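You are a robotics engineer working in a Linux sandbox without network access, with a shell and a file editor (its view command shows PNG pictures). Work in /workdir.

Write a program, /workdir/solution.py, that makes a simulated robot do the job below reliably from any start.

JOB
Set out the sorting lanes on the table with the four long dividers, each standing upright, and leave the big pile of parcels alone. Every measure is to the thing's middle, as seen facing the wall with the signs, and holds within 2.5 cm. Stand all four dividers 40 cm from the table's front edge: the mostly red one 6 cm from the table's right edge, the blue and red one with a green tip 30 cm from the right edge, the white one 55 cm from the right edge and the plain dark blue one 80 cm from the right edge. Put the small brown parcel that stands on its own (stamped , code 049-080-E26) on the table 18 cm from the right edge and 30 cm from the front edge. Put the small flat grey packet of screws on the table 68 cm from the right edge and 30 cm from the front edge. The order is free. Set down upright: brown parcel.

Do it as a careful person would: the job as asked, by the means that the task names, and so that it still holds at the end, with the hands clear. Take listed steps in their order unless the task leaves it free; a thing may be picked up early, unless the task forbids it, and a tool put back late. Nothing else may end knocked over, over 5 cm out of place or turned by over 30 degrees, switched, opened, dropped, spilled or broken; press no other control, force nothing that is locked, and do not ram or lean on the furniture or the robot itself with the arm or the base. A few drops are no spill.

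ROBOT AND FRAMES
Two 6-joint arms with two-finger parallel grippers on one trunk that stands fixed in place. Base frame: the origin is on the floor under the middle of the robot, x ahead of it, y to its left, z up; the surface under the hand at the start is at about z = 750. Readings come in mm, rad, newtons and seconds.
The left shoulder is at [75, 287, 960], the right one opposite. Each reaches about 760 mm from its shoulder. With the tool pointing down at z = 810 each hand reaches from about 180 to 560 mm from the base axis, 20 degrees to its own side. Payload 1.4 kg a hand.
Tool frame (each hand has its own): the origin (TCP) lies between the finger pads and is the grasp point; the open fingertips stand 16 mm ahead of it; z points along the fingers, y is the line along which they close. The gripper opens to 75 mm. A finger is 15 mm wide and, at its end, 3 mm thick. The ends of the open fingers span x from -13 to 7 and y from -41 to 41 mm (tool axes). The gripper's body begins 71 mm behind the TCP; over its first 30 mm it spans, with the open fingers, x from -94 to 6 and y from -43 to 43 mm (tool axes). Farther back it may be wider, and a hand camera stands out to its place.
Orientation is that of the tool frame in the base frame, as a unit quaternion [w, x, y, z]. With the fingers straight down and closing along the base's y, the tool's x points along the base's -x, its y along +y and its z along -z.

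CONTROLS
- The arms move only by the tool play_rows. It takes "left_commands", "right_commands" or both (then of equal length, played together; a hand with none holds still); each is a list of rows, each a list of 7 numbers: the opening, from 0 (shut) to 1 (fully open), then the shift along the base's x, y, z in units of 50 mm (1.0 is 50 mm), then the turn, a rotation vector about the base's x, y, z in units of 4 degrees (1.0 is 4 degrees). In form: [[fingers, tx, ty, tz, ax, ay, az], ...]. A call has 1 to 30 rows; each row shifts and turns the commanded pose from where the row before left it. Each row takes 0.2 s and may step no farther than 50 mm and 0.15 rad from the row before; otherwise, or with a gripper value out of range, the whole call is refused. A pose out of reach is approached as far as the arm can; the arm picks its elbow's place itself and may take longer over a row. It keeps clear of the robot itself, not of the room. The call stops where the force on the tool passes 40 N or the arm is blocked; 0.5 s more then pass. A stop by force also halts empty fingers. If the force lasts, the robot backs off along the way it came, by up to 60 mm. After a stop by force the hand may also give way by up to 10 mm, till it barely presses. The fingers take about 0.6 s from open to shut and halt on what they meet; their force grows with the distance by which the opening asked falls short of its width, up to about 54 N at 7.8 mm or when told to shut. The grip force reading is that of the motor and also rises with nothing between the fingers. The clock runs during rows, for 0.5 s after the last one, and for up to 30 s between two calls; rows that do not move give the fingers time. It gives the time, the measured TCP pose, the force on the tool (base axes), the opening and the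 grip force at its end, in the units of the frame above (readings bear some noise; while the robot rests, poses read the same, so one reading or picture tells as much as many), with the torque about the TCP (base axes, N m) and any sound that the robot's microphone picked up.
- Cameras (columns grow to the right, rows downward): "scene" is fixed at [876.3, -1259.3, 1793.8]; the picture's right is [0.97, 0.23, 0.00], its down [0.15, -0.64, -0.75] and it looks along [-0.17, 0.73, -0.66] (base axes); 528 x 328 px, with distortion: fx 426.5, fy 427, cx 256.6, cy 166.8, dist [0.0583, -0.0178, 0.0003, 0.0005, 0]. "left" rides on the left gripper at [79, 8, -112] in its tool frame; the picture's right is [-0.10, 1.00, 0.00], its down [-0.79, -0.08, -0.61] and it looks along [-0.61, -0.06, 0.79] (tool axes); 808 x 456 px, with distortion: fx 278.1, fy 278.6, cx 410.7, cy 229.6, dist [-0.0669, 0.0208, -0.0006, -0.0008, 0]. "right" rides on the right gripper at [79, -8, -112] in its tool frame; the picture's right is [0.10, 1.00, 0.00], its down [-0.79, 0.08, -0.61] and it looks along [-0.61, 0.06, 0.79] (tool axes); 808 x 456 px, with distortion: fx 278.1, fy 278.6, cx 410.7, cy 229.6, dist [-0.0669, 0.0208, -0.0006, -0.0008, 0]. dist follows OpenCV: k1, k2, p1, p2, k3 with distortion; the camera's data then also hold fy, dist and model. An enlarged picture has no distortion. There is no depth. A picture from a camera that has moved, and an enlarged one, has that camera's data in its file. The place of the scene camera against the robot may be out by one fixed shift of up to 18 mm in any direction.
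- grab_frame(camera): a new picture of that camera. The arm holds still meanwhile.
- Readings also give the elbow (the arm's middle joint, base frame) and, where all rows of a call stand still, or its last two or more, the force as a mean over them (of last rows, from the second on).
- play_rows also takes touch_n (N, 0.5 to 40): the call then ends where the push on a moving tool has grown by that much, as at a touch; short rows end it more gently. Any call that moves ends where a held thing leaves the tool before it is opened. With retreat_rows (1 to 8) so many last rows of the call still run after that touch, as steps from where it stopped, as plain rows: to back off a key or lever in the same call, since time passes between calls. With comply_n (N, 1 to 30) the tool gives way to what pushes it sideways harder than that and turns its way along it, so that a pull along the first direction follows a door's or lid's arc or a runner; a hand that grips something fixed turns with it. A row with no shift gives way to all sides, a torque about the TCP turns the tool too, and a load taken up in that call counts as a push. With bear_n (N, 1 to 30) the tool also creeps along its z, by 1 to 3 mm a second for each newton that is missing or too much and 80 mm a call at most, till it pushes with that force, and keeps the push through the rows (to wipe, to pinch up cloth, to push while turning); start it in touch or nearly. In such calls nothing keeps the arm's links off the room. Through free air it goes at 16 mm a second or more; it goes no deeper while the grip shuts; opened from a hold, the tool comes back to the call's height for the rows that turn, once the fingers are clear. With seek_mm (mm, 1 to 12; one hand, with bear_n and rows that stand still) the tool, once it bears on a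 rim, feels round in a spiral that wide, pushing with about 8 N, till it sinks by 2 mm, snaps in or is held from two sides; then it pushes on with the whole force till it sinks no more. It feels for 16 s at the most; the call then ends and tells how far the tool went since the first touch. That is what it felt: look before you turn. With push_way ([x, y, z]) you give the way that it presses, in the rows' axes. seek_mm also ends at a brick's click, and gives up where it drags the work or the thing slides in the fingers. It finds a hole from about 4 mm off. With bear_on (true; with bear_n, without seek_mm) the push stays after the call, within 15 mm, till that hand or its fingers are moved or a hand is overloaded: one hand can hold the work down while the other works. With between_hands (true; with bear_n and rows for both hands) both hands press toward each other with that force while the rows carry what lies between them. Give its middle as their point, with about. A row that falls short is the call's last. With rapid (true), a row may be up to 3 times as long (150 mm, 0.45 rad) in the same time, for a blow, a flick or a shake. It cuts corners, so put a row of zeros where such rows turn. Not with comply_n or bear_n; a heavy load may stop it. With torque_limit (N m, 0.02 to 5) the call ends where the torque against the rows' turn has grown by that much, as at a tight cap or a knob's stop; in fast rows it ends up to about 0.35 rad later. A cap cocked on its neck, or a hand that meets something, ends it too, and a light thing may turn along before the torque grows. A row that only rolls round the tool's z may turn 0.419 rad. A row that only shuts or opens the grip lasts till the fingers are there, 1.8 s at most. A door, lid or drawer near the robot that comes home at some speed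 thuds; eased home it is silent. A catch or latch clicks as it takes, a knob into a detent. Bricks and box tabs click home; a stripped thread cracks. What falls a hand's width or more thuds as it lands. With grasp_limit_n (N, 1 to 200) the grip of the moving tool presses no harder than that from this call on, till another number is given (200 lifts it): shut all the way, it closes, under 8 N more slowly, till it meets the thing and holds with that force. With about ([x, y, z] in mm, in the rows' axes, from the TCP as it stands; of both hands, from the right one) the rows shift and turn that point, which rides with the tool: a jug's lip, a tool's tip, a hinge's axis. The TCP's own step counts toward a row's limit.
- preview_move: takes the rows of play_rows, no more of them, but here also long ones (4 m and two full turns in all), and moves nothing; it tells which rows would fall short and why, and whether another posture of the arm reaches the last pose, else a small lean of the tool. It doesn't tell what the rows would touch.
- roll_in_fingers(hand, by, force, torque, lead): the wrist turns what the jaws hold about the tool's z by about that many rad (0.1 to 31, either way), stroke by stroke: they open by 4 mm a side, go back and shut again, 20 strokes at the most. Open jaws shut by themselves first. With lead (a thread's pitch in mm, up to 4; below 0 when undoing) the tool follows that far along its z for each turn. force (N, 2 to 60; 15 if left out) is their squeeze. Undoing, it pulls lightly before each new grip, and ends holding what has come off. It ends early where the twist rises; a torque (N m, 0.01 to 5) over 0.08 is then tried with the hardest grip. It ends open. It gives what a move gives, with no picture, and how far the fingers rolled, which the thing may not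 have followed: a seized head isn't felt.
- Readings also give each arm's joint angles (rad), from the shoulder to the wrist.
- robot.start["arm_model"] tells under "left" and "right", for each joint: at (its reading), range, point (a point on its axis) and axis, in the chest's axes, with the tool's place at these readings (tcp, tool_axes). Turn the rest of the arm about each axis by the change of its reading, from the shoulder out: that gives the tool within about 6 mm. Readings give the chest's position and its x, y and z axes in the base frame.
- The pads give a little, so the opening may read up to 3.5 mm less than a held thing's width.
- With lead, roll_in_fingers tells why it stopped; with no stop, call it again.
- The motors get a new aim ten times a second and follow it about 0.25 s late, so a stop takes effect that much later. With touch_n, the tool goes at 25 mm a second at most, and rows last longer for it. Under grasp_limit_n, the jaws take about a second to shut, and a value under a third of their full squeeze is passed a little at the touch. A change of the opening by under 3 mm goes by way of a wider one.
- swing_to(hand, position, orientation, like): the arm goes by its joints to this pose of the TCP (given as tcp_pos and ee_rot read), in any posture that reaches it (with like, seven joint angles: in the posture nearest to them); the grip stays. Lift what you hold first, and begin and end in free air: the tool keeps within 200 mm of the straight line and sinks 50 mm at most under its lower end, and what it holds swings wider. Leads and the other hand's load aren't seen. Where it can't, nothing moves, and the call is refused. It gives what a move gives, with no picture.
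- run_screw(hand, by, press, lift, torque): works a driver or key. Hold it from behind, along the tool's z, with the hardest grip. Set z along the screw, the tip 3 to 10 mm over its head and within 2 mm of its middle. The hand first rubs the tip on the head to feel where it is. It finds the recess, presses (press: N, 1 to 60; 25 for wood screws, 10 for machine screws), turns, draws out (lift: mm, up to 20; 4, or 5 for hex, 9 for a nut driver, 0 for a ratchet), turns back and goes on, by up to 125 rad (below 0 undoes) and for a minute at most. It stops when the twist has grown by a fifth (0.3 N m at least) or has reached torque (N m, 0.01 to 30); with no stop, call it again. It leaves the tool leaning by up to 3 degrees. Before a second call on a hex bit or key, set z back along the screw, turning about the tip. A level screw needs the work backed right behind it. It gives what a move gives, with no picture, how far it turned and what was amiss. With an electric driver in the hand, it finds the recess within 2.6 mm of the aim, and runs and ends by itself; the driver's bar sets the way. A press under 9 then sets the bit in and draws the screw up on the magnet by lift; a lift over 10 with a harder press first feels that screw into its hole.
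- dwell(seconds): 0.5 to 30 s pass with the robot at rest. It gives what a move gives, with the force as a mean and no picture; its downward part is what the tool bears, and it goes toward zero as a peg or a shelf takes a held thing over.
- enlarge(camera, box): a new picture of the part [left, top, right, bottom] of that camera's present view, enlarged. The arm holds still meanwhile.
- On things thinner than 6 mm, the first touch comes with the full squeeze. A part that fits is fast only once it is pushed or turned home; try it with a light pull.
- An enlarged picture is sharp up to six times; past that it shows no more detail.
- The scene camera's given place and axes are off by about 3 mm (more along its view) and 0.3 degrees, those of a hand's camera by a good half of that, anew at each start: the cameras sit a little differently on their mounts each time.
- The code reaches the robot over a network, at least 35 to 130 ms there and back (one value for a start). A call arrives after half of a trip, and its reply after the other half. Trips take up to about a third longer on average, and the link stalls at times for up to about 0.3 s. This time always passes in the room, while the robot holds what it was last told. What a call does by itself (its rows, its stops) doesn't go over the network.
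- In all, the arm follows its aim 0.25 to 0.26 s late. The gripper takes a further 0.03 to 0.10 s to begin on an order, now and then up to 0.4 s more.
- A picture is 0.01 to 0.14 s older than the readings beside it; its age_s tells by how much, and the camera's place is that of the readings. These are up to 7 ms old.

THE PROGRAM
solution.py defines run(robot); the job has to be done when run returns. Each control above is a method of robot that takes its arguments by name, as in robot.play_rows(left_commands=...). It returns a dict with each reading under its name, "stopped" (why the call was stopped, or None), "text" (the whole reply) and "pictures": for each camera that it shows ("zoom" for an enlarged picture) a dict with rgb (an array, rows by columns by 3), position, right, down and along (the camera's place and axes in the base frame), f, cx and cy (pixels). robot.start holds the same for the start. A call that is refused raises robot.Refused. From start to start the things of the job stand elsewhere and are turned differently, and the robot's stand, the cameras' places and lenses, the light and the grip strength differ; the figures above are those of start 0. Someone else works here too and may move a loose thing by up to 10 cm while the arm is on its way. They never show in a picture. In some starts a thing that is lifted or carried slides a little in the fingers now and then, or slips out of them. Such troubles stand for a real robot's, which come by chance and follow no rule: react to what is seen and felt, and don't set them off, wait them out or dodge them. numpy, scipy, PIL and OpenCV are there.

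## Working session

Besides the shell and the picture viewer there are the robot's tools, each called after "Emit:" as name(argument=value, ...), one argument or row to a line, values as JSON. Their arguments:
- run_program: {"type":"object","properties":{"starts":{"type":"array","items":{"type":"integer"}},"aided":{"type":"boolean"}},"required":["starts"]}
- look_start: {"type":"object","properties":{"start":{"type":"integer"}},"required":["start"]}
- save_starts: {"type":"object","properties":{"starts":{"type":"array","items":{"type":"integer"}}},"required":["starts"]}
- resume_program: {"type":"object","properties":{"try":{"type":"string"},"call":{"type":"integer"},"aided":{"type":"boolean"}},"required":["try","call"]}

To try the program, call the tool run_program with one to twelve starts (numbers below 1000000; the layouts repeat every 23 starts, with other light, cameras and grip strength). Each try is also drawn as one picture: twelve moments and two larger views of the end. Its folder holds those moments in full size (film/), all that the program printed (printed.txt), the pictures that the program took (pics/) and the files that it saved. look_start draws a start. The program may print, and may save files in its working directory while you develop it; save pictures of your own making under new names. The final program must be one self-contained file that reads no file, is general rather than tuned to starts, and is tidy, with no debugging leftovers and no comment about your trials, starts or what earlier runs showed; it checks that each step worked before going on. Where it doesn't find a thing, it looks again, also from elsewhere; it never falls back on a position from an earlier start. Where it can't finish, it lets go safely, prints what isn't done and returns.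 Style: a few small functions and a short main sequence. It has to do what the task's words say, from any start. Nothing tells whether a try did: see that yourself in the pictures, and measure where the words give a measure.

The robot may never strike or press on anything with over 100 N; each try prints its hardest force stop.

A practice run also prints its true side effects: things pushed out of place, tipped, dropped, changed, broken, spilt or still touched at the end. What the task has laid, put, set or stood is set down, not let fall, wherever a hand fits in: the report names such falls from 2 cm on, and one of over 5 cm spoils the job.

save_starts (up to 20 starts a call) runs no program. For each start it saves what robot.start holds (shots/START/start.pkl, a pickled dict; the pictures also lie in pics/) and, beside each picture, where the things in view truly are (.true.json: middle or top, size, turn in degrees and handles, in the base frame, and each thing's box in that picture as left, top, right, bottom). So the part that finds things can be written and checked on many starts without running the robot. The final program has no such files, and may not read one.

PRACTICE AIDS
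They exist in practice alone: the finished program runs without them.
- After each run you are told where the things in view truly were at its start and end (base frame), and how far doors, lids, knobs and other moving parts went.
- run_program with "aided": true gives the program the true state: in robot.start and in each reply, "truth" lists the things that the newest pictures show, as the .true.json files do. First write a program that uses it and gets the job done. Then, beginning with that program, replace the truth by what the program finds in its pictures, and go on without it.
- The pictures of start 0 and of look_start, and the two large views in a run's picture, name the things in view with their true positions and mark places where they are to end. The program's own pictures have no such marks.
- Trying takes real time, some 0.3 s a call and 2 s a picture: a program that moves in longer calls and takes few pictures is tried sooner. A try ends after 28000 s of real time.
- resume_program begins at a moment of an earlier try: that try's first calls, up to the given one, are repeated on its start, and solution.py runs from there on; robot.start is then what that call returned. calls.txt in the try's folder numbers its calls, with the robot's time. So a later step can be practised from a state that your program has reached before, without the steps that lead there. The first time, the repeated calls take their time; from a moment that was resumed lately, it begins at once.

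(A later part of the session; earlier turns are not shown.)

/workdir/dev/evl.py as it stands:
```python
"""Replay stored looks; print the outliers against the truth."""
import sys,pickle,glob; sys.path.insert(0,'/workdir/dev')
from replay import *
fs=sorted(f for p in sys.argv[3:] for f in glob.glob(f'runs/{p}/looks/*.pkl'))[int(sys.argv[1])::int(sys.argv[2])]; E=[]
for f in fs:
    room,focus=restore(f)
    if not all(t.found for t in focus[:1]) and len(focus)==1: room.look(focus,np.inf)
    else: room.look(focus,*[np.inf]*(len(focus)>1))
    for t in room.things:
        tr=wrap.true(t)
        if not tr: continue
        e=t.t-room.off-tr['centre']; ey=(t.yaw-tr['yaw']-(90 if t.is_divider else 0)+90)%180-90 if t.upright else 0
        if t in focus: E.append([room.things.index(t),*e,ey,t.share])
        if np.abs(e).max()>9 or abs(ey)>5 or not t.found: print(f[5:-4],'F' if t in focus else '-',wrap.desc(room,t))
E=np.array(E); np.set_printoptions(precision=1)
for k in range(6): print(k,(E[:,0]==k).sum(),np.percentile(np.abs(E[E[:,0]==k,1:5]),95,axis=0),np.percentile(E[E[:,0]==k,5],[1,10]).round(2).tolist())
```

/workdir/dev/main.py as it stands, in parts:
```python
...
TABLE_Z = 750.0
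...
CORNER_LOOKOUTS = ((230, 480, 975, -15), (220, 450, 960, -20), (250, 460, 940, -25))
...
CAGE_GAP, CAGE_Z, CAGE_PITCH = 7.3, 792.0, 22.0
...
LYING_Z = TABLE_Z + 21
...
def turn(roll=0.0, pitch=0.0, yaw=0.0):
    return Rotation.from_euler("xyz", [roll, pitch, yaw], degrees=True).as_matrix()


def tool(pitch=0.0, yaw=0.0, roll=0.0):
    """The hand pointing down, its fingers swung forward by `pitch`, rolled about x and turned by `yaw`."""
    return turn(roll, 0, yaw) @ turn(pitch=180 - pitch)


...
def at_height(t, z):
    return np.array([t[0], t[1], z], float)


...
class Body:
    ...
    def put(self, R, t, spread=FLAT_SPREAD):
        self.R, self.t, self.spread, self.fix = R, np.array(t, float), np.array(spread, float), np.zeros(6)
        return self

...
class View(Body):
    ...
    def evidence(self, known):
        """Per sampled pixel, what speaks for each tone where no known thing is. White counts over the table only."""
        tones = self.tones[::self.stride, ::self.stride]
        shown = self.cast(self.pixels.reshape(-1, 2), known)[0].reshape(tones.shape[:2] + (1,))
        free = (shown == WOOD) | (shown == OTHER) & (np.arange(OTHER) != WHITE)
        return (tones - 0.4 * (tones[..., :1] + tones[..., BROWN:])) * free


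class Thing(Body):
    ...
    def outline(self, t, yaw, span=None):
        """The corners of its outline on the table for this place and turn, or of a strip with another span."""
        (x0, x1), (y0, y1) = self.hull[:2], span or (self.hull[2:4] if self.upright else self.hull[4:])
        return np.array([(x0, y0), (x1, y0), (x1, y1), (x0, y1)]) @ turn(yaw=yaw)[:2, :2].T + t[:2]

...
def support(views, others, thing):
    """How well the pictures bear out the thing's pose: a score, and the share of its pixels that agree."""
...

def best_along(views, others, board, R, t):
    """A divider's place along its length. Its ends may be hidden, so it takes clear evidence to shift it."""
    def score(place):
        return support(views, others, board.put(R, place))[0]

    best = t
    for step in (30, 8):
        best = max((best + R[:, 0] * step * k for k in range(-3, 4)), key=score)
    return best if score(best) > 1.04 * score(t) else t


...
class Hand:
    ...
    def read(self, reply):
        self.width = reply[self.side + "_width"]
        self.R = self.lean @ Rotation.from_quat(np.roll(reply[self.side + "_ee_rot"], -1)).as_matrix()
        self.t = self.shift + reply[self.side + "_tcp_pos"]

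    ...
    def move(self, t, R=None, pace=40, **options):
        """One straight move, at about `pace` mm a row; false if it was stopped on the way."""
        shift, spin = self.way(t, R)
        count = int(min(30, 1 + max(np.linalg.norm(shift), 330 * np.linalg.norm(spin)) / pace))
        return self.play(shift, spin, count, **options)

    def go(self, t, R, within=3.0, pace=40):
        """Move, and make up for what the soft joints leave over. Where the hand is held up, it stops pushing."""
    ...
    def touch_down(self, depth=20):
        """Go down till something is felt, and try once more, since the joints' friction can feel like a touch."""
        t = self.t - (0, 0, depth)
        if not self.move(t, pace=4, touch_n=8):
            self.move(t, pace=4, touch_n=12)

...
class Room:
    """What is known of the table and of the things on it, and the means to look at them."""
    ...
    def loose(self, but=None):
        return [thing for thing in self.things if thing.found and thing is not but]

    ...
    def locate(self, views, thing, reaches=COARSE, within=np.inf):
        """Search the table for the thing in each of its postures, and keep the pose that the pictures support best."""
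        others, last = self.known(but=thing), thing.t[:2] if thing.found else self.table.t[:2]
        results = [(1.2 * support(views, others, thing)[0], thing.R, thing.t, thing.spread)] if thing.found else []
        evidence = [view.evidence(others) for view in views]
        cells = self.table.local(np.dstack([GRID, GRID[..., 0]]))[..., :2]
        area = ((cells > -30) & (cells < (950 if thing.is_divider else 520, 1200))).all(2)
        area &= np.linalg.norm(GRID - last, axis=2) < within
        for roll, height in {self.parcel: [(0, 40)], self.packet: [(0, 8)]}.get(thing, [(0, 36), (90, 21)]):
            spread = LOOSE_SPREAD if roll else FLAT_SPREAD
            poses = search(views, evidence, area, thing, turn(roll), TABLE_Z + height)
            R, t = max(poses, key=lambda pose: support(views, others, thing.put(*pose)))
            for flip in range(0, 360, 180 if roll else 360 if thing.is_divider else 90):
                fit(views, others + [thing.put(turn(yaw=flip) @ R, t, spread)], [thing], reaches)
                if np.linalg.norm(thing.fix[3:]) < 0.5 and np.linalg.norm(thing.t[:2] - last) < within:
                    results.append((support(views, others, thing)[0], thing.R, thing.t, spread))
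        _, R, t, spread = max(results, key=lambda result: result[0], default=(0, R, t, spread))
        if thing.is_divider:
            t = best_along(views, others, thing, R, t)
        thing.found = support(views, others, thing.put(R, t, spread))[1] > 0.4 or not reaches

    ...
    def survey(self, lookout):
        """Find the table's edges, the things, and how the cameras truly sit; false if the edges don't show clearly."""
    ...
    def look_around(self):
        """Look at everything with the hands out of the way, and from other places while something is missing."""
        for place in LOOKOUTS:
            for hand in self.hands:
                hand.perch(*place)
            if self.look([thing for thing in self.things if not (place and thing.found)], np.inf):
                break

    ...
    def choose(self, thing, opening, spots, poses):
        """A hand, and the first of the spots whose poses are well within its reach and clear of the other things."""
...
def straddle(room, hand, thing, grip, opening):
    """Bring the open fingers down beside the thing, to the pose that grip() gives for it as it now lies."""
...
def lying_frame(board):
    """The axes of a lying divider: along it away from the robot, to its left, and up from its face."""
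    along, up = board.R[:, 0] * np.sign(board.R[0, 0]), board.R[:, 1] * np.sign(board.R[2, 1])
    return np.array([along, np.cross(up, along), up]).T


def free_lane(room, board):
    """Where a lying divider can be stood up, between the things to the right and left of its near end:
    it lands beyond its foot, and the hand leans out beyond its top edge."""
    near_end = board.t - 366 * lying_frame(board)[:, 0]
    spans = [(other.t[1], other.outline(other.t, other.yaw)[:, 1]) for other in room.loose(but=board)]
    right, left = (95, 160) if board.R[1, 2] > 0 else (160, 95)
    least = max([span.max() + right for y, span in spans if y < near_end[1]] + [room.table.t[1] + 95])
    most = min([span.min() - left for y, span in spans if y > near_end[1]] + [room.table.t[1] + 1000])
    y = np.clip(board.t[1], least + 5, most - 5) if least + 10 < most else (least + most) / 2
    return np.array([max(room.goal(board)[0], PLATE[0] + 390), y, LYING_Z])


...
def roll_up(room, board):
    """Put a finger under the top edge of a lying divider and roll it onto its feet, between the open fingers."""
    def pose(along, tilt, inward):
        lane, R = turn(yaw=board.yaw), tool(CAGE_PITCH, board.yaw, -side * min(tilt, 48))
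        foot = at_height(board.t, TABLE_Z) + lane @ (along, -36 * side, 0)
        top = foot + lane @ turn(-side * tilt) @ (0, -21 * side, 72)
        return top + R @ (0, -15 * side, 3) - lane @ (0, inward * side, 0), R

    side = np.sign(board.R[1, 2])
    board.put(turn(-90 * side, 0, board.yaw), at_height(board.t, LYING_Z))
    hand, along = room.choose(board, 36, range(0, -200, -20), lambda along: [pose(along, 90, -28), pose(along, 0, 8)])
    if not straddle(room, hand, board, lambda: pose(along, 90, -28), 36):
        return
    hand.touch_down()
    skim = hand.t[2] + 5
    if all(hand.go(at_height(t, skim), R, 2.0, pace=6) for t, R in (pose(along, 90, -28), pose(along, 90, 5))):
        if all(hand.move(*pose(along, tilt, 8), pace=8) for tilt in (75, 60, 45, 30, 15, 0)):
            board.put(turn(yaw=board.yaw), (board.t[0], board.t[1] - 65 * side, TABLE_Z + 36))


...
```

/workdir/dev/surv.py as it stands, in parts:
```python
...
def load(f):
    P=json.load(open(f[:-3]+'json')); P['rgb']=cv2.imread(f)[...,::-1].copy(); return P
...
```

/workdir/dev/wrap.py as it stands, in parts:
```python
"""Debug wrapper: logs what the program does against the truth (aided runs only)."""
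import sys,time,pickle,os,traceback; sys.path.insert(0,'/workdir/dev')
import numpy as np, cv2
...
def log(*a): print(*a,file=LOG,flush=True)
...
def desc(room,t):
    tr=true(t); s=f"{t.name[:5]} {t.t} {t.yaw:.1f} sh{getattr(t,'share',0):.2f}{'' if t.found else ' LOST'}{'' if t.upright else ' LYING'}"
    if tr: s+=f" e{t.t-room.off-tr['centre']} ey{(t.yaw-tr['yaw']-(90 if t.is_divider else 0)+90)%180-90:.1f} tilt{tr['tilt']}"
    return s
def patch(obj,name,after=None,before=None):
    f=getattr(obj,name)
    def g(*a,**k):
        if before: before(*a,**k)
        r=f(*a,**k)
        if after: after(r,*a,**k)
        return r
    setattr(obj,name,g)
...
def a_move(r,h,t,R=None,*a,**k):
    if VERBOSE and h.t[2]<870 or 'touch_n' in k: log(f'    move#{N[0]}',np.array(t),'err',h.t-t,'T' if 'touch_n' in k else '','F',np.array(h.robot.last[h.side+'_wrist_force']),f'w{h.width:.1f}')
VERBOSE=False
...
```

View /workdir/v/a.png

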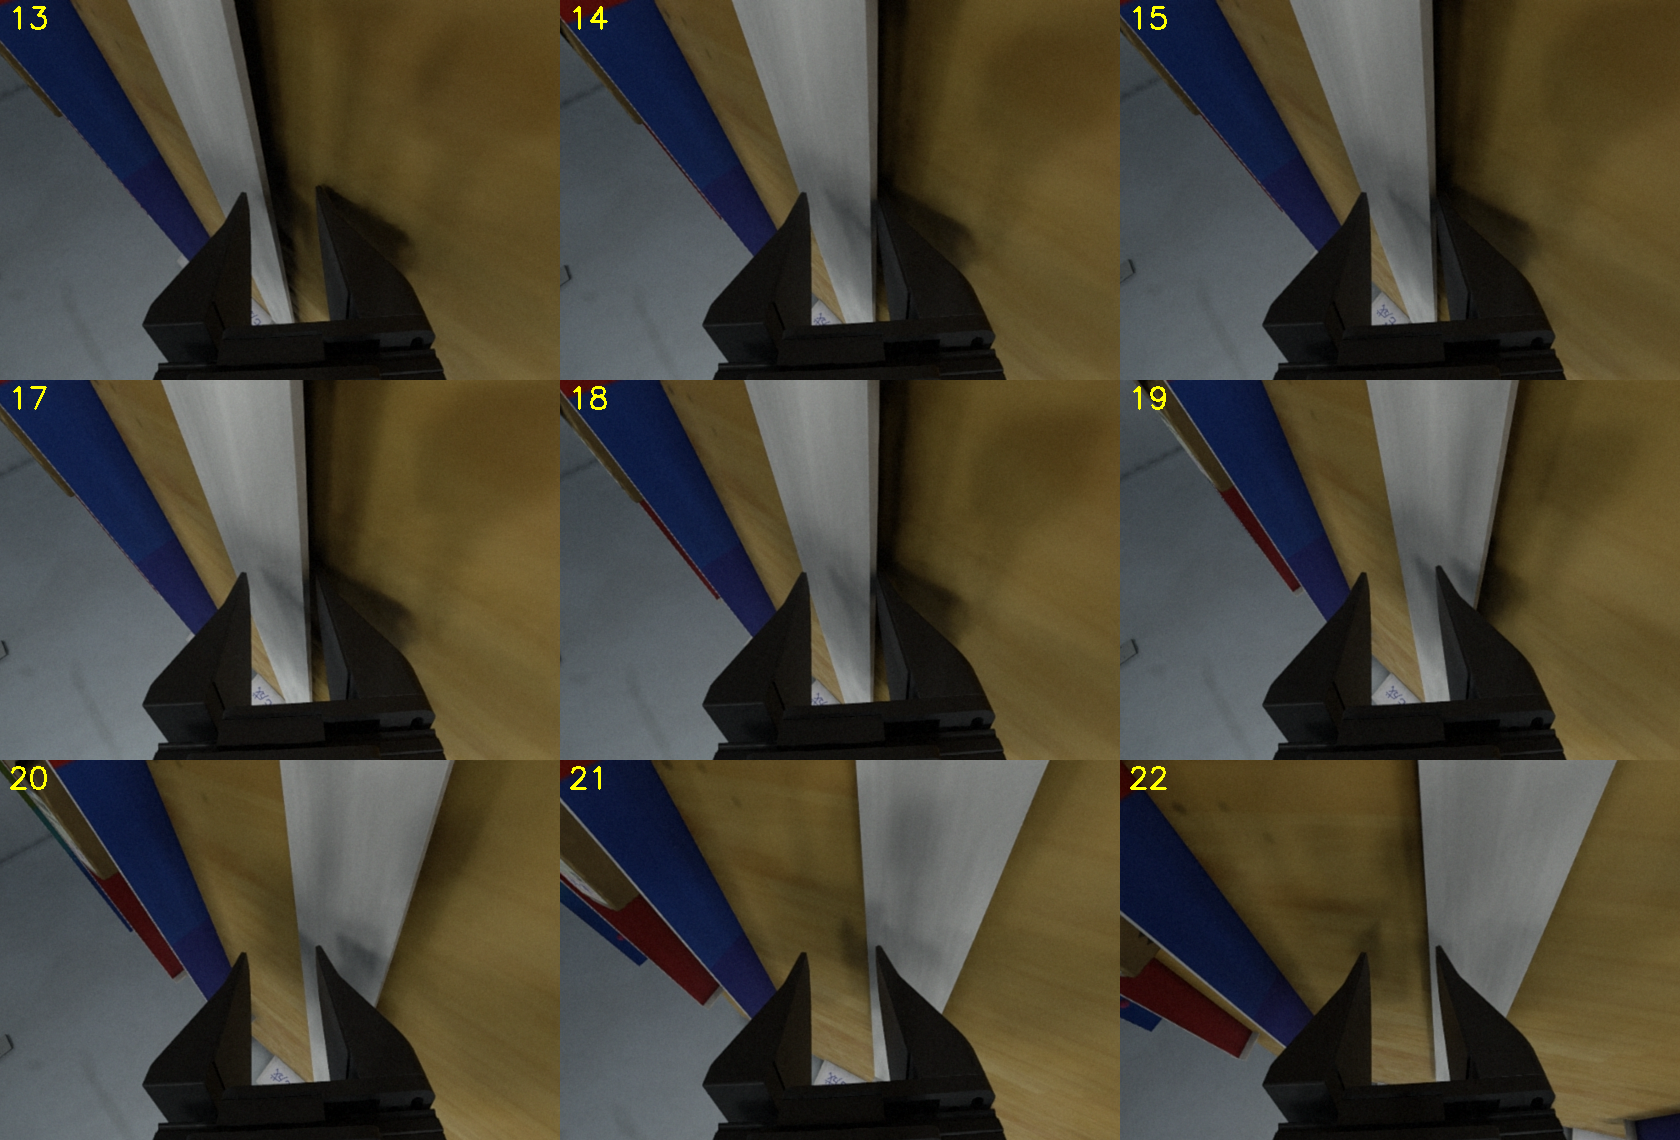

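```bash
cd /workdir && cat > dev/x4.py <<'EOF'
"""One roll-up with chosen lean and spot."""
import sys,json; sys.path.insert(0,"/workdir/dev")
import wrap, main, numpy as np, cv2
from main import *
def roll_up(room, board, lean, end, along):
    def pose(along, tilt, inward):
        lane, R = turn(yaw=board.yaw), tool(CAGE_PITCH, board.yaw, -side * np.clip(tilt, end, lean))
        foot = at_height(board.t, TABLE_Z) + lane @ (along, -36 * side, 0)
        top = foot + lane @ turn(-side * tilt) @ (0, -21 * side, 72)
        return top + R @ (0, -15 * side, 3) - lane @ (0, inward * side, 0), R
    side = np.sign(board.R[1, 2])
    board.put(turn(-90 * side, 0, board.yaw), at_height(board.t, LYING_Z))
    hand, auto = room.choose(board, 36, range(0, -200, -20), lambda along: [pose(along, 90, -28), pose(along, 0, 8)])
    along = auto if along is None else along
    wrap.log('TRY',lean,end,along,'auto',auto)
    if not straddle(room, hand, board, lambda: pose(along, 90, -28), 36):
        return
    hand.touch_down()
    skim = hand.t[2] + 5
    if all(hand.go(at_height(t, skim), R, 2.0, pace=6) for t, R in (pose(along, 90, -28), pose(along, 90, 5))):
        if all(hand.move(*pose(along, tilt, 8), pace=8) for tilt in (75, 60, 45, 30, 15, 0)):
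            board.put(turn(yaw=board.yaw), (board.t[0], board.t[1] - 65 * side, TABLE_Z + 36))
def body(robot):
    room = Room(robot); room.survey(CORNER_LOOKOUTS[0])
    board = next(t for t in room.things if not t.upright); n=[0]
    def after(r,h,t,R=None,*a,**k):
        if h.t[2]<835 and h.opening<40:
            tips=[h.t+h.R@(0,s*h.width/2,16) for s in (1,-1)]; low=min(tips,key=lambda p:p[2])
            wrap.log('   aim',np.array(t),'at',h.t,'roll %.0f'%np.degrees(np.arcsin(h.R[2,1])),'lowtip',low,'F',np.array(robot.last[h.side+'_wrist_force']))
    wrap.patch(Hand,'move',after)
    for v in json.load(open('/workdir/dev/x4.json')):
        roll_up(room,board,*v); room.look_around(); wrap.log('RESULT',v,wrap.desc(room,board))
        if board.upright: break
def run(robot):
    wrap.run(robot, body)
EOF
echo '[[48,20,null]]' > dev/x4.json
```

```text
(no output)
```

Emit:
resume_program(
  try="057_start2020",
  call=221,
  aided=true,
)

```text
start 2020: the program ran to its end; ended at 360 s after 50 calls; force stops 0; side effects: none; picture: runs/059_start2020/film.png
truly, at the start (base frame, mm): divider middle [656.0, -307.0, 786.0], turned -92.0 degrees; sorting table top [795.0, 0.0, 750.0], turned -90.0 degrees; parcel middle [350.0, -210.0, 790.0], turned 0.0 degrees; green-tipped divider middle [595.0, 7.0, 786.0], turned -90.0 degrees; divider middle [443.0, 117.0, 761.0], turned -180.0 degrees; screw packet middle [385.0, 269.0, 758.0], turned -69.0 degrees; divider middle [606.0, 422.0, 786.0], turned -90.0 degrees
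truly, at the end (base frame, mm): divider middle [574.0, -449.0, 786.0], turned -90.0 degrees; sorting table top [795.0, 0.0, 750.0], turned -90.0 degrees; parcel middle [471.0, -323.0, 790.0], turned -2.0 degrees; green-tipped divider middle [570.0, -201.0, 786.0], turned -91.0 degrees; divider middle [570.0, -9.0, 786.0], turned -89.0 degrees; screw packet middle [385.0, 269.0, 758.0], turned -69.0 degrees; divider middle [606.0, 422.0, 786.0], turned -90.0 degrees
```

```bash
cd /workdir && cut -c1-200 runs/059*/log.txt | grep -E "TRY|RESULT|aim" | tail -14; echo '[[55,20,-180],[55,20,-120]]' > dev/x4.json
```

```text
   aim [530. 106. 762.] at [529. 105. 776.] roll -48 lowtip [535. 106. 753.] F [ 1.  0. -1.]
   aim [530. 106. 762.] at [529. 105. 776.] roll -49 lowtip [535. 106. 752.] F [-6.  1.  5.]
   aim [532. 105. 781.] at [530. 105. 776.] roll -48 lowtip [536. 106. 753.] F [-5.  0.  4.]
   aim [532. 105. 781.] at [533. 107. 776.] roll -47 lowtip [539. 108. 753.] F [-5.  0.  3.]
   aim [532. 105. 781.] at [533. 107. 777.] roll -47 lowtip [539. 108. 753.] F [ 6.  0. -1.]
   aim [532. 105. 781.] at [533. 106. 776.] roll -47 lowtip [539. 107. 753.] F [ 4.  1. -1.]
   aim [532.  72. 781.] at [527.  73. 779.] roll -48 lowtip [533.  74. 755.] F [ 1.  1. -2.]
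   aim [532.  72. 781.] at [533.  72. 781.] roll -48 lowtip [539.  73. 757.] F [ 2.  0. -1.]
   aim [531.  62. 798.] at [530.  63. 793.] roll -48 lowtip [536.  64. 770.] F [-0.  1. -2.]
   aim [531.  49. 813.] at [530.  50. 812.] roll -48 lowtip [536.  51. 789.] F [-3.  1. -2.]
   aim [531.  33. 824.] at [532.  32. 824.] roll -45 lowtip [538.  34. 801.] F [-4.  1. -1.]
   aim [531.  -7. 827.] at [530.  -8. 829.] roll -20 lowtip [536.   4. 809.] F [-9.  5. -0.]
   aim [530. -26. 825.] at [531. -25. 825.] roll -20 lowtip [537. -14. 805.] F [-13.   7.   0.]
RESULT [48, 20, None] white [569. -16. 786.] 0.8 sh0.91 e[ 0. -3.  0.] ey-0.2 tilt0
```

Emit:
resume_program(
  try="057_start2020",
  call=221,
  aided=true,
)

```text
start 2020: the program ran to its end; ended at 354 s after 48 calls; force stops 0; side effects: none; picture: runs/060_start2020/film.png
truly, at the start (base frame, mm): divider middle [656.0, -307.0, 786.0], turned -92.0 degrees; sorting table top [795.0, 0.0, 750.0], turned -90.0 degrees; parcel middle [350.0, -210.0, 790.0], turned 0.0 degrees; green-tipped divider middle [595.0, 7.0, 786.0], turned -90.0 degrees; divider middle [443.0, 117.0, 761.0], turned -180.0 degrees; screw packet middle [385.0, 269.0, 758.0], turned -69.0 degrees; divider middle [606.0, 422.0, 786.0], turned -90.0 degrees
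truly, at the end (base frame, mm): divider middle [574.0, -449.0, 786.0], turned -90.0 degrees; sorting table top [795.0, 0.0, 750.0], turned -90.0 degrees; parcel middle [471.0, -323.0, 790.0], turned -2.0 degrees; green-tipped divider middle [570.0, -201.0, 786.0], turned -91.0 degrees; divider middle [572.0, -16.0, 786.0], turned -88.0 degrees; screw packet middle [385.0, 269.0, 758.0], turned -69.0 degrees; divider middle [606.0, 422.0, 786.0], turned -90.0 degrees
```

```bash
cd /workdir && cut -c1-200 runs/060*/log.txt | grep -E "TRY|RESULT|aim" | tail -18; grep -h TRY runs/059*/log.txt
```

```text
TRY 55 20 -180 auto -40
   aim [391. 108. 782.] at [390. 109. 781.] roll -55 lowtip [396. 107. 758.] F [-2.  0.  3.]
   aim [391. 108. 782.] at [392. 108. 782.] roll -55 lowtip [399. 106. 758.] F [-3.  0.  2.]
   aim [393. 110. 762.] at [391. 109. 774.] roll -55 lowtip [398. 107. 751.] F [ 0.  0. -2.]
   aim [393. 110. 762.] at [392. 109. 774.] roll -56 lowtip [398. 107. 751.] F [ 2. -1. -4.]
   aim [391. 107. 779.] at [391. 108. 776.] roll -54 lowtip [397. 107. 753.] F [ 4. -1. -5.]
   aim [391. 107. 779.] at [390. 108. 778.] roll -54 lowtip [396. 106. 755.] F [3. 0. 1.]
   aim [390.  74. 779.] at [389.  75. 784.] roll -55 lowtip [395.  73. 760.] F [-3.  2.  0.]
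   aim [390.  74. 779.] at [390.  74. 779.] roll -55 lowtip [396.  72. 756.] F [-2.  1.  2.]
   aim [390.  63. 800.] at [391.  62. 795.] roll -55 lowtip [397.  61. 772.] F [ 3.  1. -2.]
   aim [390.  51. 815.] at [389.  53. 813.] roll -55 lowtip [395.  51. 790.] F [ 2.  1. -4.]
   aim [390.  34. 824.] at [389.  33. 825.] roll -45 lowtip [396.  35. 802.] F [-1.  1. -2.]
   aim [390.  14. 828.] at [392.  13. 835.] roll -30 lowtip [398.  21. 813.] F [-3.  2.  0.]
   aim [390.  -7. 827.] at [389.  -6. 829.] roll -20 lowtip [395.   5. 809.] F [-5.  5.  1.]
   aim [390. -26. 825.] at [391. -25. 824.] roll -20 lowtip [397. -13. 804.] F [-4.  4.  0.]
RESULT [55, 20, -180] white [572. -23. 786.] 2.0 sh0.90 e[ 0. -2.  0.] ey-0.0 tilt0
TRY 48 20 -40 auto -40
```

```bash
cd /workdir && grep -c BAD runs/045_start219/log.txt runs/035_start58/log.txt runs/034_start12/log.txt runs/057_start2036/log.txt; grep -E "white|^look" runs/057_start2013/log.txt | cut -c1-130 | head -24; ls runs/057_start2013/looks | head -3; python3 dev/t28.py 057_start2013:014:3 | grep -v "771" | tail -38
```

```text
runs/045_start219/log.txt:0
runs/035_start58/log.txt:0
runs/034_start12/log.txt:2
runs/057_start2036/log.txt:0
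   white [566. 211. 786.] -0.1 sh0.91 e[11.  0.  0.] ey-0.1 tilt0
look#14 gre[  74. -148.] red[ 186. -159.]LYING blu[ -84. -167.] whi[  50. -121.] par[ 121. -121.] pac[  25. -123.]
   BAD white [570. 211. 786.] -0.0 sh0.89 e[14.  1.  0.] ey-0.0 tilt0
look#48 gre[  74. -149.] red[ 186. -159.]LYING blu[ -84. -167.] whi[  49. -122.] par[ 106. -161.] pac[  25. -123.]
   BAD white [571. 211. 786.] -0.0 sh0.89 e[15.  1.  0.] ey-0.0 tilt0
look#84 gre[  74. -149.] red[   3. -148.]LYING blu[ -84. -167.] whi[  55. -122.] par[ 106. -161.] pac[  25. -123.]
   BAD white [564. 211. 786.] -0.0 sh0.89 e[9. 1. 0.] ey-0.0 tilt0
look#124 gre[  74. -148.] red[  -1. -208.] blu[ -84. -167.] whi[  50. -121.] par[ 106. -162.] pac[  25. -123.]
   BAD white [569. 211. 786.] -0.0 sh0.90 e[14.  1.  0.] ey-0.0 tilt0
look#186 gre[  75. -149.] red[1. 1.] blu[ -84. -167.] whi[  50. -121.] par[ 107. -161.] pac[  25. -123.]
   BAD white [570. 211. 786.] -0.1 sh0.89 e[14.  1.  0.] ey-0.1 tilt0
look#220 gre[  74. -149.] red[0. 1.] blu[ -84. -167.] whi[  51. -121.] par[-3. -1.] pac[  25. -123.]
   BAD white [569. 211. 786.] -0.0 sh0.89 e[13.  1.  0.] ey-0.0 tilt0
look#270 gre[ 0. -5.] red[-0.  1.] blu[ -84. -167.] whi[  51. -121.] par[-3. -1.] pac[  25. -123.]
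   BAD white [568. 211. 786.] -0.0 sh0.89 e[13.  0.  0.] ey-0.0 tilt0
SLIDE white divider goal [619.  89. 786.]
  look#276 white [556. 211. 786.] -0.1 sh0.90 e[1. 1. 0.] ey-0.1 tilt0 | l [447.  214.4 893.8] y-0.2 w30.2
  look#281 white [556. 211. 786.] -0.2 sh0.90 e[1. 1. 0.] ey-0.2 tilt0 | l [437.5 212.7 850.3] y-0.0 w30.2
  look#290 white [556. 211. 786.] -0.1 sh0.90 e[1. 1. 0.] ey-0.1 tilt0 | l [436.4 209.8 790.7] y-0.3 w30.2
  look#297 white [589. 149. 786.] -0.4 sh0.89 e[-0.  0. -1.] ey-0.4 tilt1 | l [468.1 151.4 788.6] y-4.8 w6.7
  look#302 white [619.  88. 786.] -0.7 sh0.90 e[-0.  1.  0.] ey0.3 tilt1 | l [495.2  90.1 788. ] y-5.0 w6.7
look#310 gre[ 0. -5.] red[0. 2.] blu[ -84. -167.] whi[-0.  1.] par[-3. -1.] pac[  25. -123.]
look#347 gre[-0. -5.] red[0. 2.] blu[ -84. -167.] whi[-1.  1.] par[-3. -1.] pac[ 1. -2.]
look#398 gre[-0. -5.] red[0. 1.] blu[-1. -3.] whi[-1.  1.] par[-3. -1.] pac[ 0. -2.]
014.pkl
020.pkl
025.pkl
before [566. 211. 786.]
  fit 8 [566. 211. 786.] -> [570. 211. 786.]
     sup [570. 211. 786.] -0.0 [47.07, 0.89]
     sup [590. 210. 786.] 0.0 [43.78, 0.86]
     sup [180. 210. 786.] 0.0 [32.68, 0.84]
     sup [1000.  210.  786.] 0.0 [6.41, 0.49]
  fit 1 [590. 210. 786.] -> [571. 211. 786.]
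     sup [571. 211. 786.] -0.0 [46.8, 0.89]
     sup [553. 179. 750.] -0.2 [8.64, 0.44]
     sup [588. 208. 784.] 0.0 [26.21, 0.67]
     sup [660. 211. 786.] -0.0 [33.39, 0.78]
     sup [630. 211. 786.] -0.0 [38.43, 0.82]
     sup [600. 211. 786.] -0.0 [42.25, 0.85]
     sup [570. 211. 786.] -0.0 [47.07, 0.89]
     sup [540. 211. 786.] -0.0 [45.92, 0.89]
     sup [510. 211. 786.] -0.0 [45.29, 0.89]
     sup [480. 211. 786.] -0.0 [44.79, 0.89]
     sup [594. 211. 786.] -0.0 [42.86, 0.86]
     sup [586. 211. 786.] -0.0 [44.26, 0.87]
     sup [578. 211. 786.] -0.0 [45.64, 0.88]
     sup [570. 211. 786.] -0.0 [47.07, 0.89]
     sup [562. 211. 786.] -0.0 [47.7, 0.9]
     sup [554. 211. 786.] -0.0 [47.86, 0.9]
     sup [546. 211. 786.] -0.0 [46.45, 0.89]
     sup [554. 211. 786.] -0.0 [47.86, 0.9]
     sup [570. 211. 786.] -0.0 [47.07, 0.89]
     sup [570. 211. 786.] -0.0 [47.07, 0.89]
  fit 8 [570. 211. 786.] -> [570. 211. 786.]
white [570. 211. 786.] -0.0 sh0.89 e[14.  1.  0.] ey-0.0 tilt0
-150 [42.85, 0.88] [[18.78, 0.91], [7.19, 0.76], [13.73, 0.82]]
-120 [44.05, 0.89] [[18.87, 0.91], [7.64, 0.78], [14.45, 0.83]]
-90 [44.8, 0.89] [[18.85, 0.91], [7.7, 0.79], [15.2, 0.84]]
-60 [45.15, 0.89] [[18.85, 0.91], [7.45, 0.78], [15.82, 0.84]]
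-30 [45.99, 0.89] [[18.85, 0.91], [7.59, 0.78], [16.56, 0.84]]
0 [48.15, 0.9] [[18.85, 0.91], [7.59, 0.78], [18.43, 0.88]]
30 [44.51, 0.87] [[18.78, 0.91], [6.34, 0.72], [16.57, 0.83]]
60 [40.47, 0.84] [[18.41, 0.9], [5.0, 0.68], [14.75, 0.78]]
90 [35.64, 0.8] [[16.83, 0.88], [4.07, 0.64], [13.01, 0.74]]
```

```bash
cd /workdir && python3 - <<'EOF'
s=open('dev/main.py').read()
def rep(old,new):
    global s
    assert s.count(old)==1,old
    s=s.replace(old,new)
rep('''    """A divider's place along its length. Its ends may be hidden, so it takes clear evidence to shift it."""
    def score(place):
        return support(views, others, board.put(R, place))[0]

    best = t
    for step in (30, 8):
        best = max((best + R[:, 0] * step * k for k in range(-3, 4)), key=score)
    return best if score(best) > 1.04 * score(t) else t
''','''    """A divider's place along its length. Its ends may be hidden, so a longer shift takes clearer evidence."""
    def score(shift):
        return support(views, others, board.put(R, t + shift * R[:, 0]))[0] * (1 - 0.0006 * abs(shift))

    best = 0
    for step in (30, 8):
        best = max((best + step * k for k in (0, -1, 1, -2, 2, -3, 3)), key=score)
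    return t + best * R[:, 0]
''')
rep('''    it lands beyond its foot, and the hand leans out beyond its top edge."""
    near_end = board.t - 366 * lying_frame(board)[:, 0]
    spans = [(other.t[1], other.outline(other.t, other.yaw)[:, 1]) for other in room.loose(but=board)]
    right, left = (95, 160) if board.R[1, 2] > 0 else (160, 95)
    least = max([span.max() + right for y, span in spans if y < near_end[1]] + [room.table.t[1] + 95])
    most = min([span.min() - left for y, span in spans if y > near_end[1]] + [room.table.t[1] + 1000])
''','''    it lands beyond its foot, and the hand leans out beyond its top edge, where tall things are in its way."""
    near_end = board.t - 366 * lying_frame(board)[:, 0]
    least, most = room.table.t[1] + 95, room.table.t[1] + 1000
    for other in room.loose(but=board):
        span, way = other.outline(other.t, other.yaw)[:, 1], np.sign(other.t[1] - near_end[1])
        margin = 115 + 2.1 * (other.t[2] - TABLE_Z) if way * board.R[1, 2] > 0 else 95
        least, most = (least, min(most, span.min() - margin)) if way > 0 else (max(least, span.max() + margin), most)
''')
rep('''    """Put a finger under the top edge of a lying divider and roll it onto its feet, between the open fingers."""
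    def pose(along, tilt, inward):
        lane, R = turn(yaw=board.yaw), tool(CAGE_PITCH, board.yaw, -side * min(tilt, 48))
''','''    """Put a finger under the top edge of a lying divider and roll it onto its feet, between the open fingers.
    The finger has to lie flat and near the divider's middle, or the divider only slides away from it."""
    def pose(along, tilt, inward):
        lane, R = turn(yaw=board.yaw), tool(CAGE_PITCH, board.yaw, -side * np.clip(tilt, 20, 55))
''')
open('dev/main.py','w').write(s)
EOF
awk 'length>120' dev/main.py; export OMP_NUM_THREADS=1 OPENBLAS_NUM_THREADS=1; (python3 dev/evl.py 0 1 055_start1016 > /tmp/e1 &  python3 dev/evl.py 0 1 057_start2013 > /tmp/e2; wait); cut -c1-130 /tmp/e1 | tail -25; cut -c1-130 /tmp/e2 | tail -15
cat > solution.py <<'EOF'
import sys; sys.path.insert(0,"/workdir/dev")
from wrap import run
EOF
```

```text
055_start1016/looks/078 F blue  [516. 330. 786.] -0.6 sh0.69 e[-51.   1.   0.] ey-0.6 tilt0
055_start1016/looks/103 F blue  [634. 329. 786.] -0.6 sh0.69 e[67.  1.  0.] ey-0.6 tilt0
055_start1016/looks/131 F blue  [539. 329. 786.] -0.6 sh0.70 e[-28.   1.   0.] ey-0.6 tilt0
055_start1016/looks/175 F blue  [483. 330. 786.] -0.6 sh0.70 e[-85.   2.   0.] ey-0.6 tilt0
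055_start1016/looks/229 F blue  [553. 329. 786.] -0.6 sh0.72 e[-14.   1.   0.] ey-0.6 tilt0
055_start1016/looks/238 F blue  [661. 329. 786.] -0.5 sh0.68 e[94.  0.  0.] ey-0.5 tilt0
055_start1016/looks/284 F blue  [654. 329. 786.] -0.6 sh0.69 e[86.  1.  0.] ey-0.6 tilt0
055_start1016/looks/303 F blue  [666. 328. 786.] -0.5 sh0.65 e[99. -0.  0.] ey-0.5 tilt0
055_start1016/looks/321 F blue  [470. 330. 786.] -0.6 sh0.70 e[-97.   2.   0.] ey-0.6 tilt0
055_start1016/looks/344 F blue  [653. 329. 786.] -0.6 sh0.69 e[86.  1.  0.] ey-0.6 tilt0
055_start1016/looks/376 F blue  [462. 330. 786.] -0.6 sh0.68 e[-105.    2.    0.] ey-0.6 tilt0
0 9 [1.1 0.7 0.  0.4] [0.86, 0.86]
1 9 [2.8 0.5 0.  0.3] [0.92, 0.92]
2 68 [91.2  1.4  0.   0.6] [0.63, 0.67]
3 9 [1.2 0.4 0.  0.1] [0.87, 0.87]
4 9 [4.9 1.1 0.  1.3] [0.59, 0.59]
5 9 [1.2 1.7 0.  0.5] [0.71, 0.72]
057_start2013/looks/199 - white [570. 211. 786.] -0.1 sh0.90 e[14.  1.  0.] ey-0.1 tilt0
057_start2013/looks/205 - white [570. 211. 786.] -0.1 sh0.92 e[14.  1.  0.] ey-0.1 tilt0
057_start2013/looks/226 - white [569. 211. 786.] -0.0 sh0.91 e[13.  1.  0.] ey-0.0 tilt0
057_start2013/looks/231 - white [569. 211. 786.] -0.0 sh0.91 e[13.  1.  0.] ey-0.0 tilt0
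057_start2013/looks/240 - white [569. 211. 786.] -0.0 sh0.93 e[13.  1.  0.] ey-0.0 tilt0
057_start2013/looks/247 - white [569. 211. 786.] -0.0 sh0.90 e[13.  1.  0.] ey-0.0 tilt0
057_start2013/looks/252 - white [569. 211. 786.] -0.0 sh0.87 e[13.  1.  0.] ey-0.0 tilt0
057_start2013/looks/257 - white [569. 211. 786.] -0.0 sh0.87 e[13.  1.  0.] ey-0.0 tilt0
057_start2013/looks/262 - white [569. 211. 786.] -0.0 sh0.88 e[13.  1.  0.] ey-0.0 tilt0
0 17 [1.4 2.  1.6 0.6] [0.74, 0.84]
1 26 [1.5 1.9 2.3 0.5] [0.52, 0.76]
2 17 [1.  1.7 0.2 0.2] [0.71, 0.77]
3 15 [1.2 0.9 0.3 0.3] [0.89, 0.89]
4 16 [3.2 1.1 0.  2.5] [0.54, 0.6]
5 13 [0.9 2.1 0.  0.4] [0.71, 0.72]
```

```bash
cd /workdir && python3 - <<'EOF'
s=open('dev/main.py').read()
def rep(old,new):
    global s
    assert s.count(old)==1,old
    s=s.replace(old,new)
rep('''def best_along(views, others, board, R, t):
    """A divider's place along its length. Its ends may be hidden, so a longer shift takes clearer evidence."""
    def score(shift):
        return support(views, others, board.put(R, t + shift * R[:, 0]))[0] * (1 - 0.0006 * abs(shift))
''','''def best_along(views, others, board, R, t, at_work):
    """A divider's place along its length. An arm at work may hide its ends, so then a shift takes clear evidence."""
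    def score(shift):
        return support(views, others, board.put(R, t + shift * R[:, 0]))[0] * (1 - 0.0006 * at_work * abs(shift))
''')
rep('''            t = best_along(views, others, thing, R, t)
''','''            t = best_along(views, others, thing, R, t, at_work=within < np.inf)
''')
open('dev/main.py','w').write(s)
EOF
awk 'length>120' dev/main.py; export OMP_NUM_THREADS=1 OPENBLAS_NUM_THREADS=1; (python3 dev/evl.py 0 2 055_start1016 > /tmp/e1 &  python3 dev/evl.py 1 2 055_start1016 > /tmp/e2; wait); cat /tmp/e1 /tmp/e2 | grep looks | sort | cut -c1-80
```

```text
055_start1016/looks/078 F blue  [516. 330. 786.] -0.6 sh0.69 e[-51.   1.   0.] e
055_start1016/looks/103 F blue  [634. 329. 786.] -0.6 sh0.69 e[67.  1.  0.] ey-0
055_start1016/looks/131 F blue  [539. 329. 786.] -0.6 sh0.70 e[-28.   1.   0.] e
055_start1016/looks/175 F blue  [483. 330. 786.] -0.6 sh0.70 e[-85.   2.   0.] e
055_start1016/looks/229 F blue  [553. 329. 786.] -0.6 sh0.72 e[-14.   1.   0.] e
055_start1016/looks/238 F blue  [661. 329. 786.] -0.5 sh0.68 e[94.  0.  0.] ey-0
055_start1016/looks/284 F blue  [654. 329. 786.] -0.6 sh0.69 e[86.  1.  0.] ey-0
055_start1016/looks/321 F blue  [470. 330. 786.] -0.6 sh0.70 e[-97.   2.   0.] e
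055_start1016/looks/344 F blue  [653. 329. 786.] -0.6 sh0.69 e[86.  1.  0.] ey-0
055_start1016/looks/376 F blue  [462. 330. 786.] -0.6 sh0.68 e[-105.    2.    0.
```

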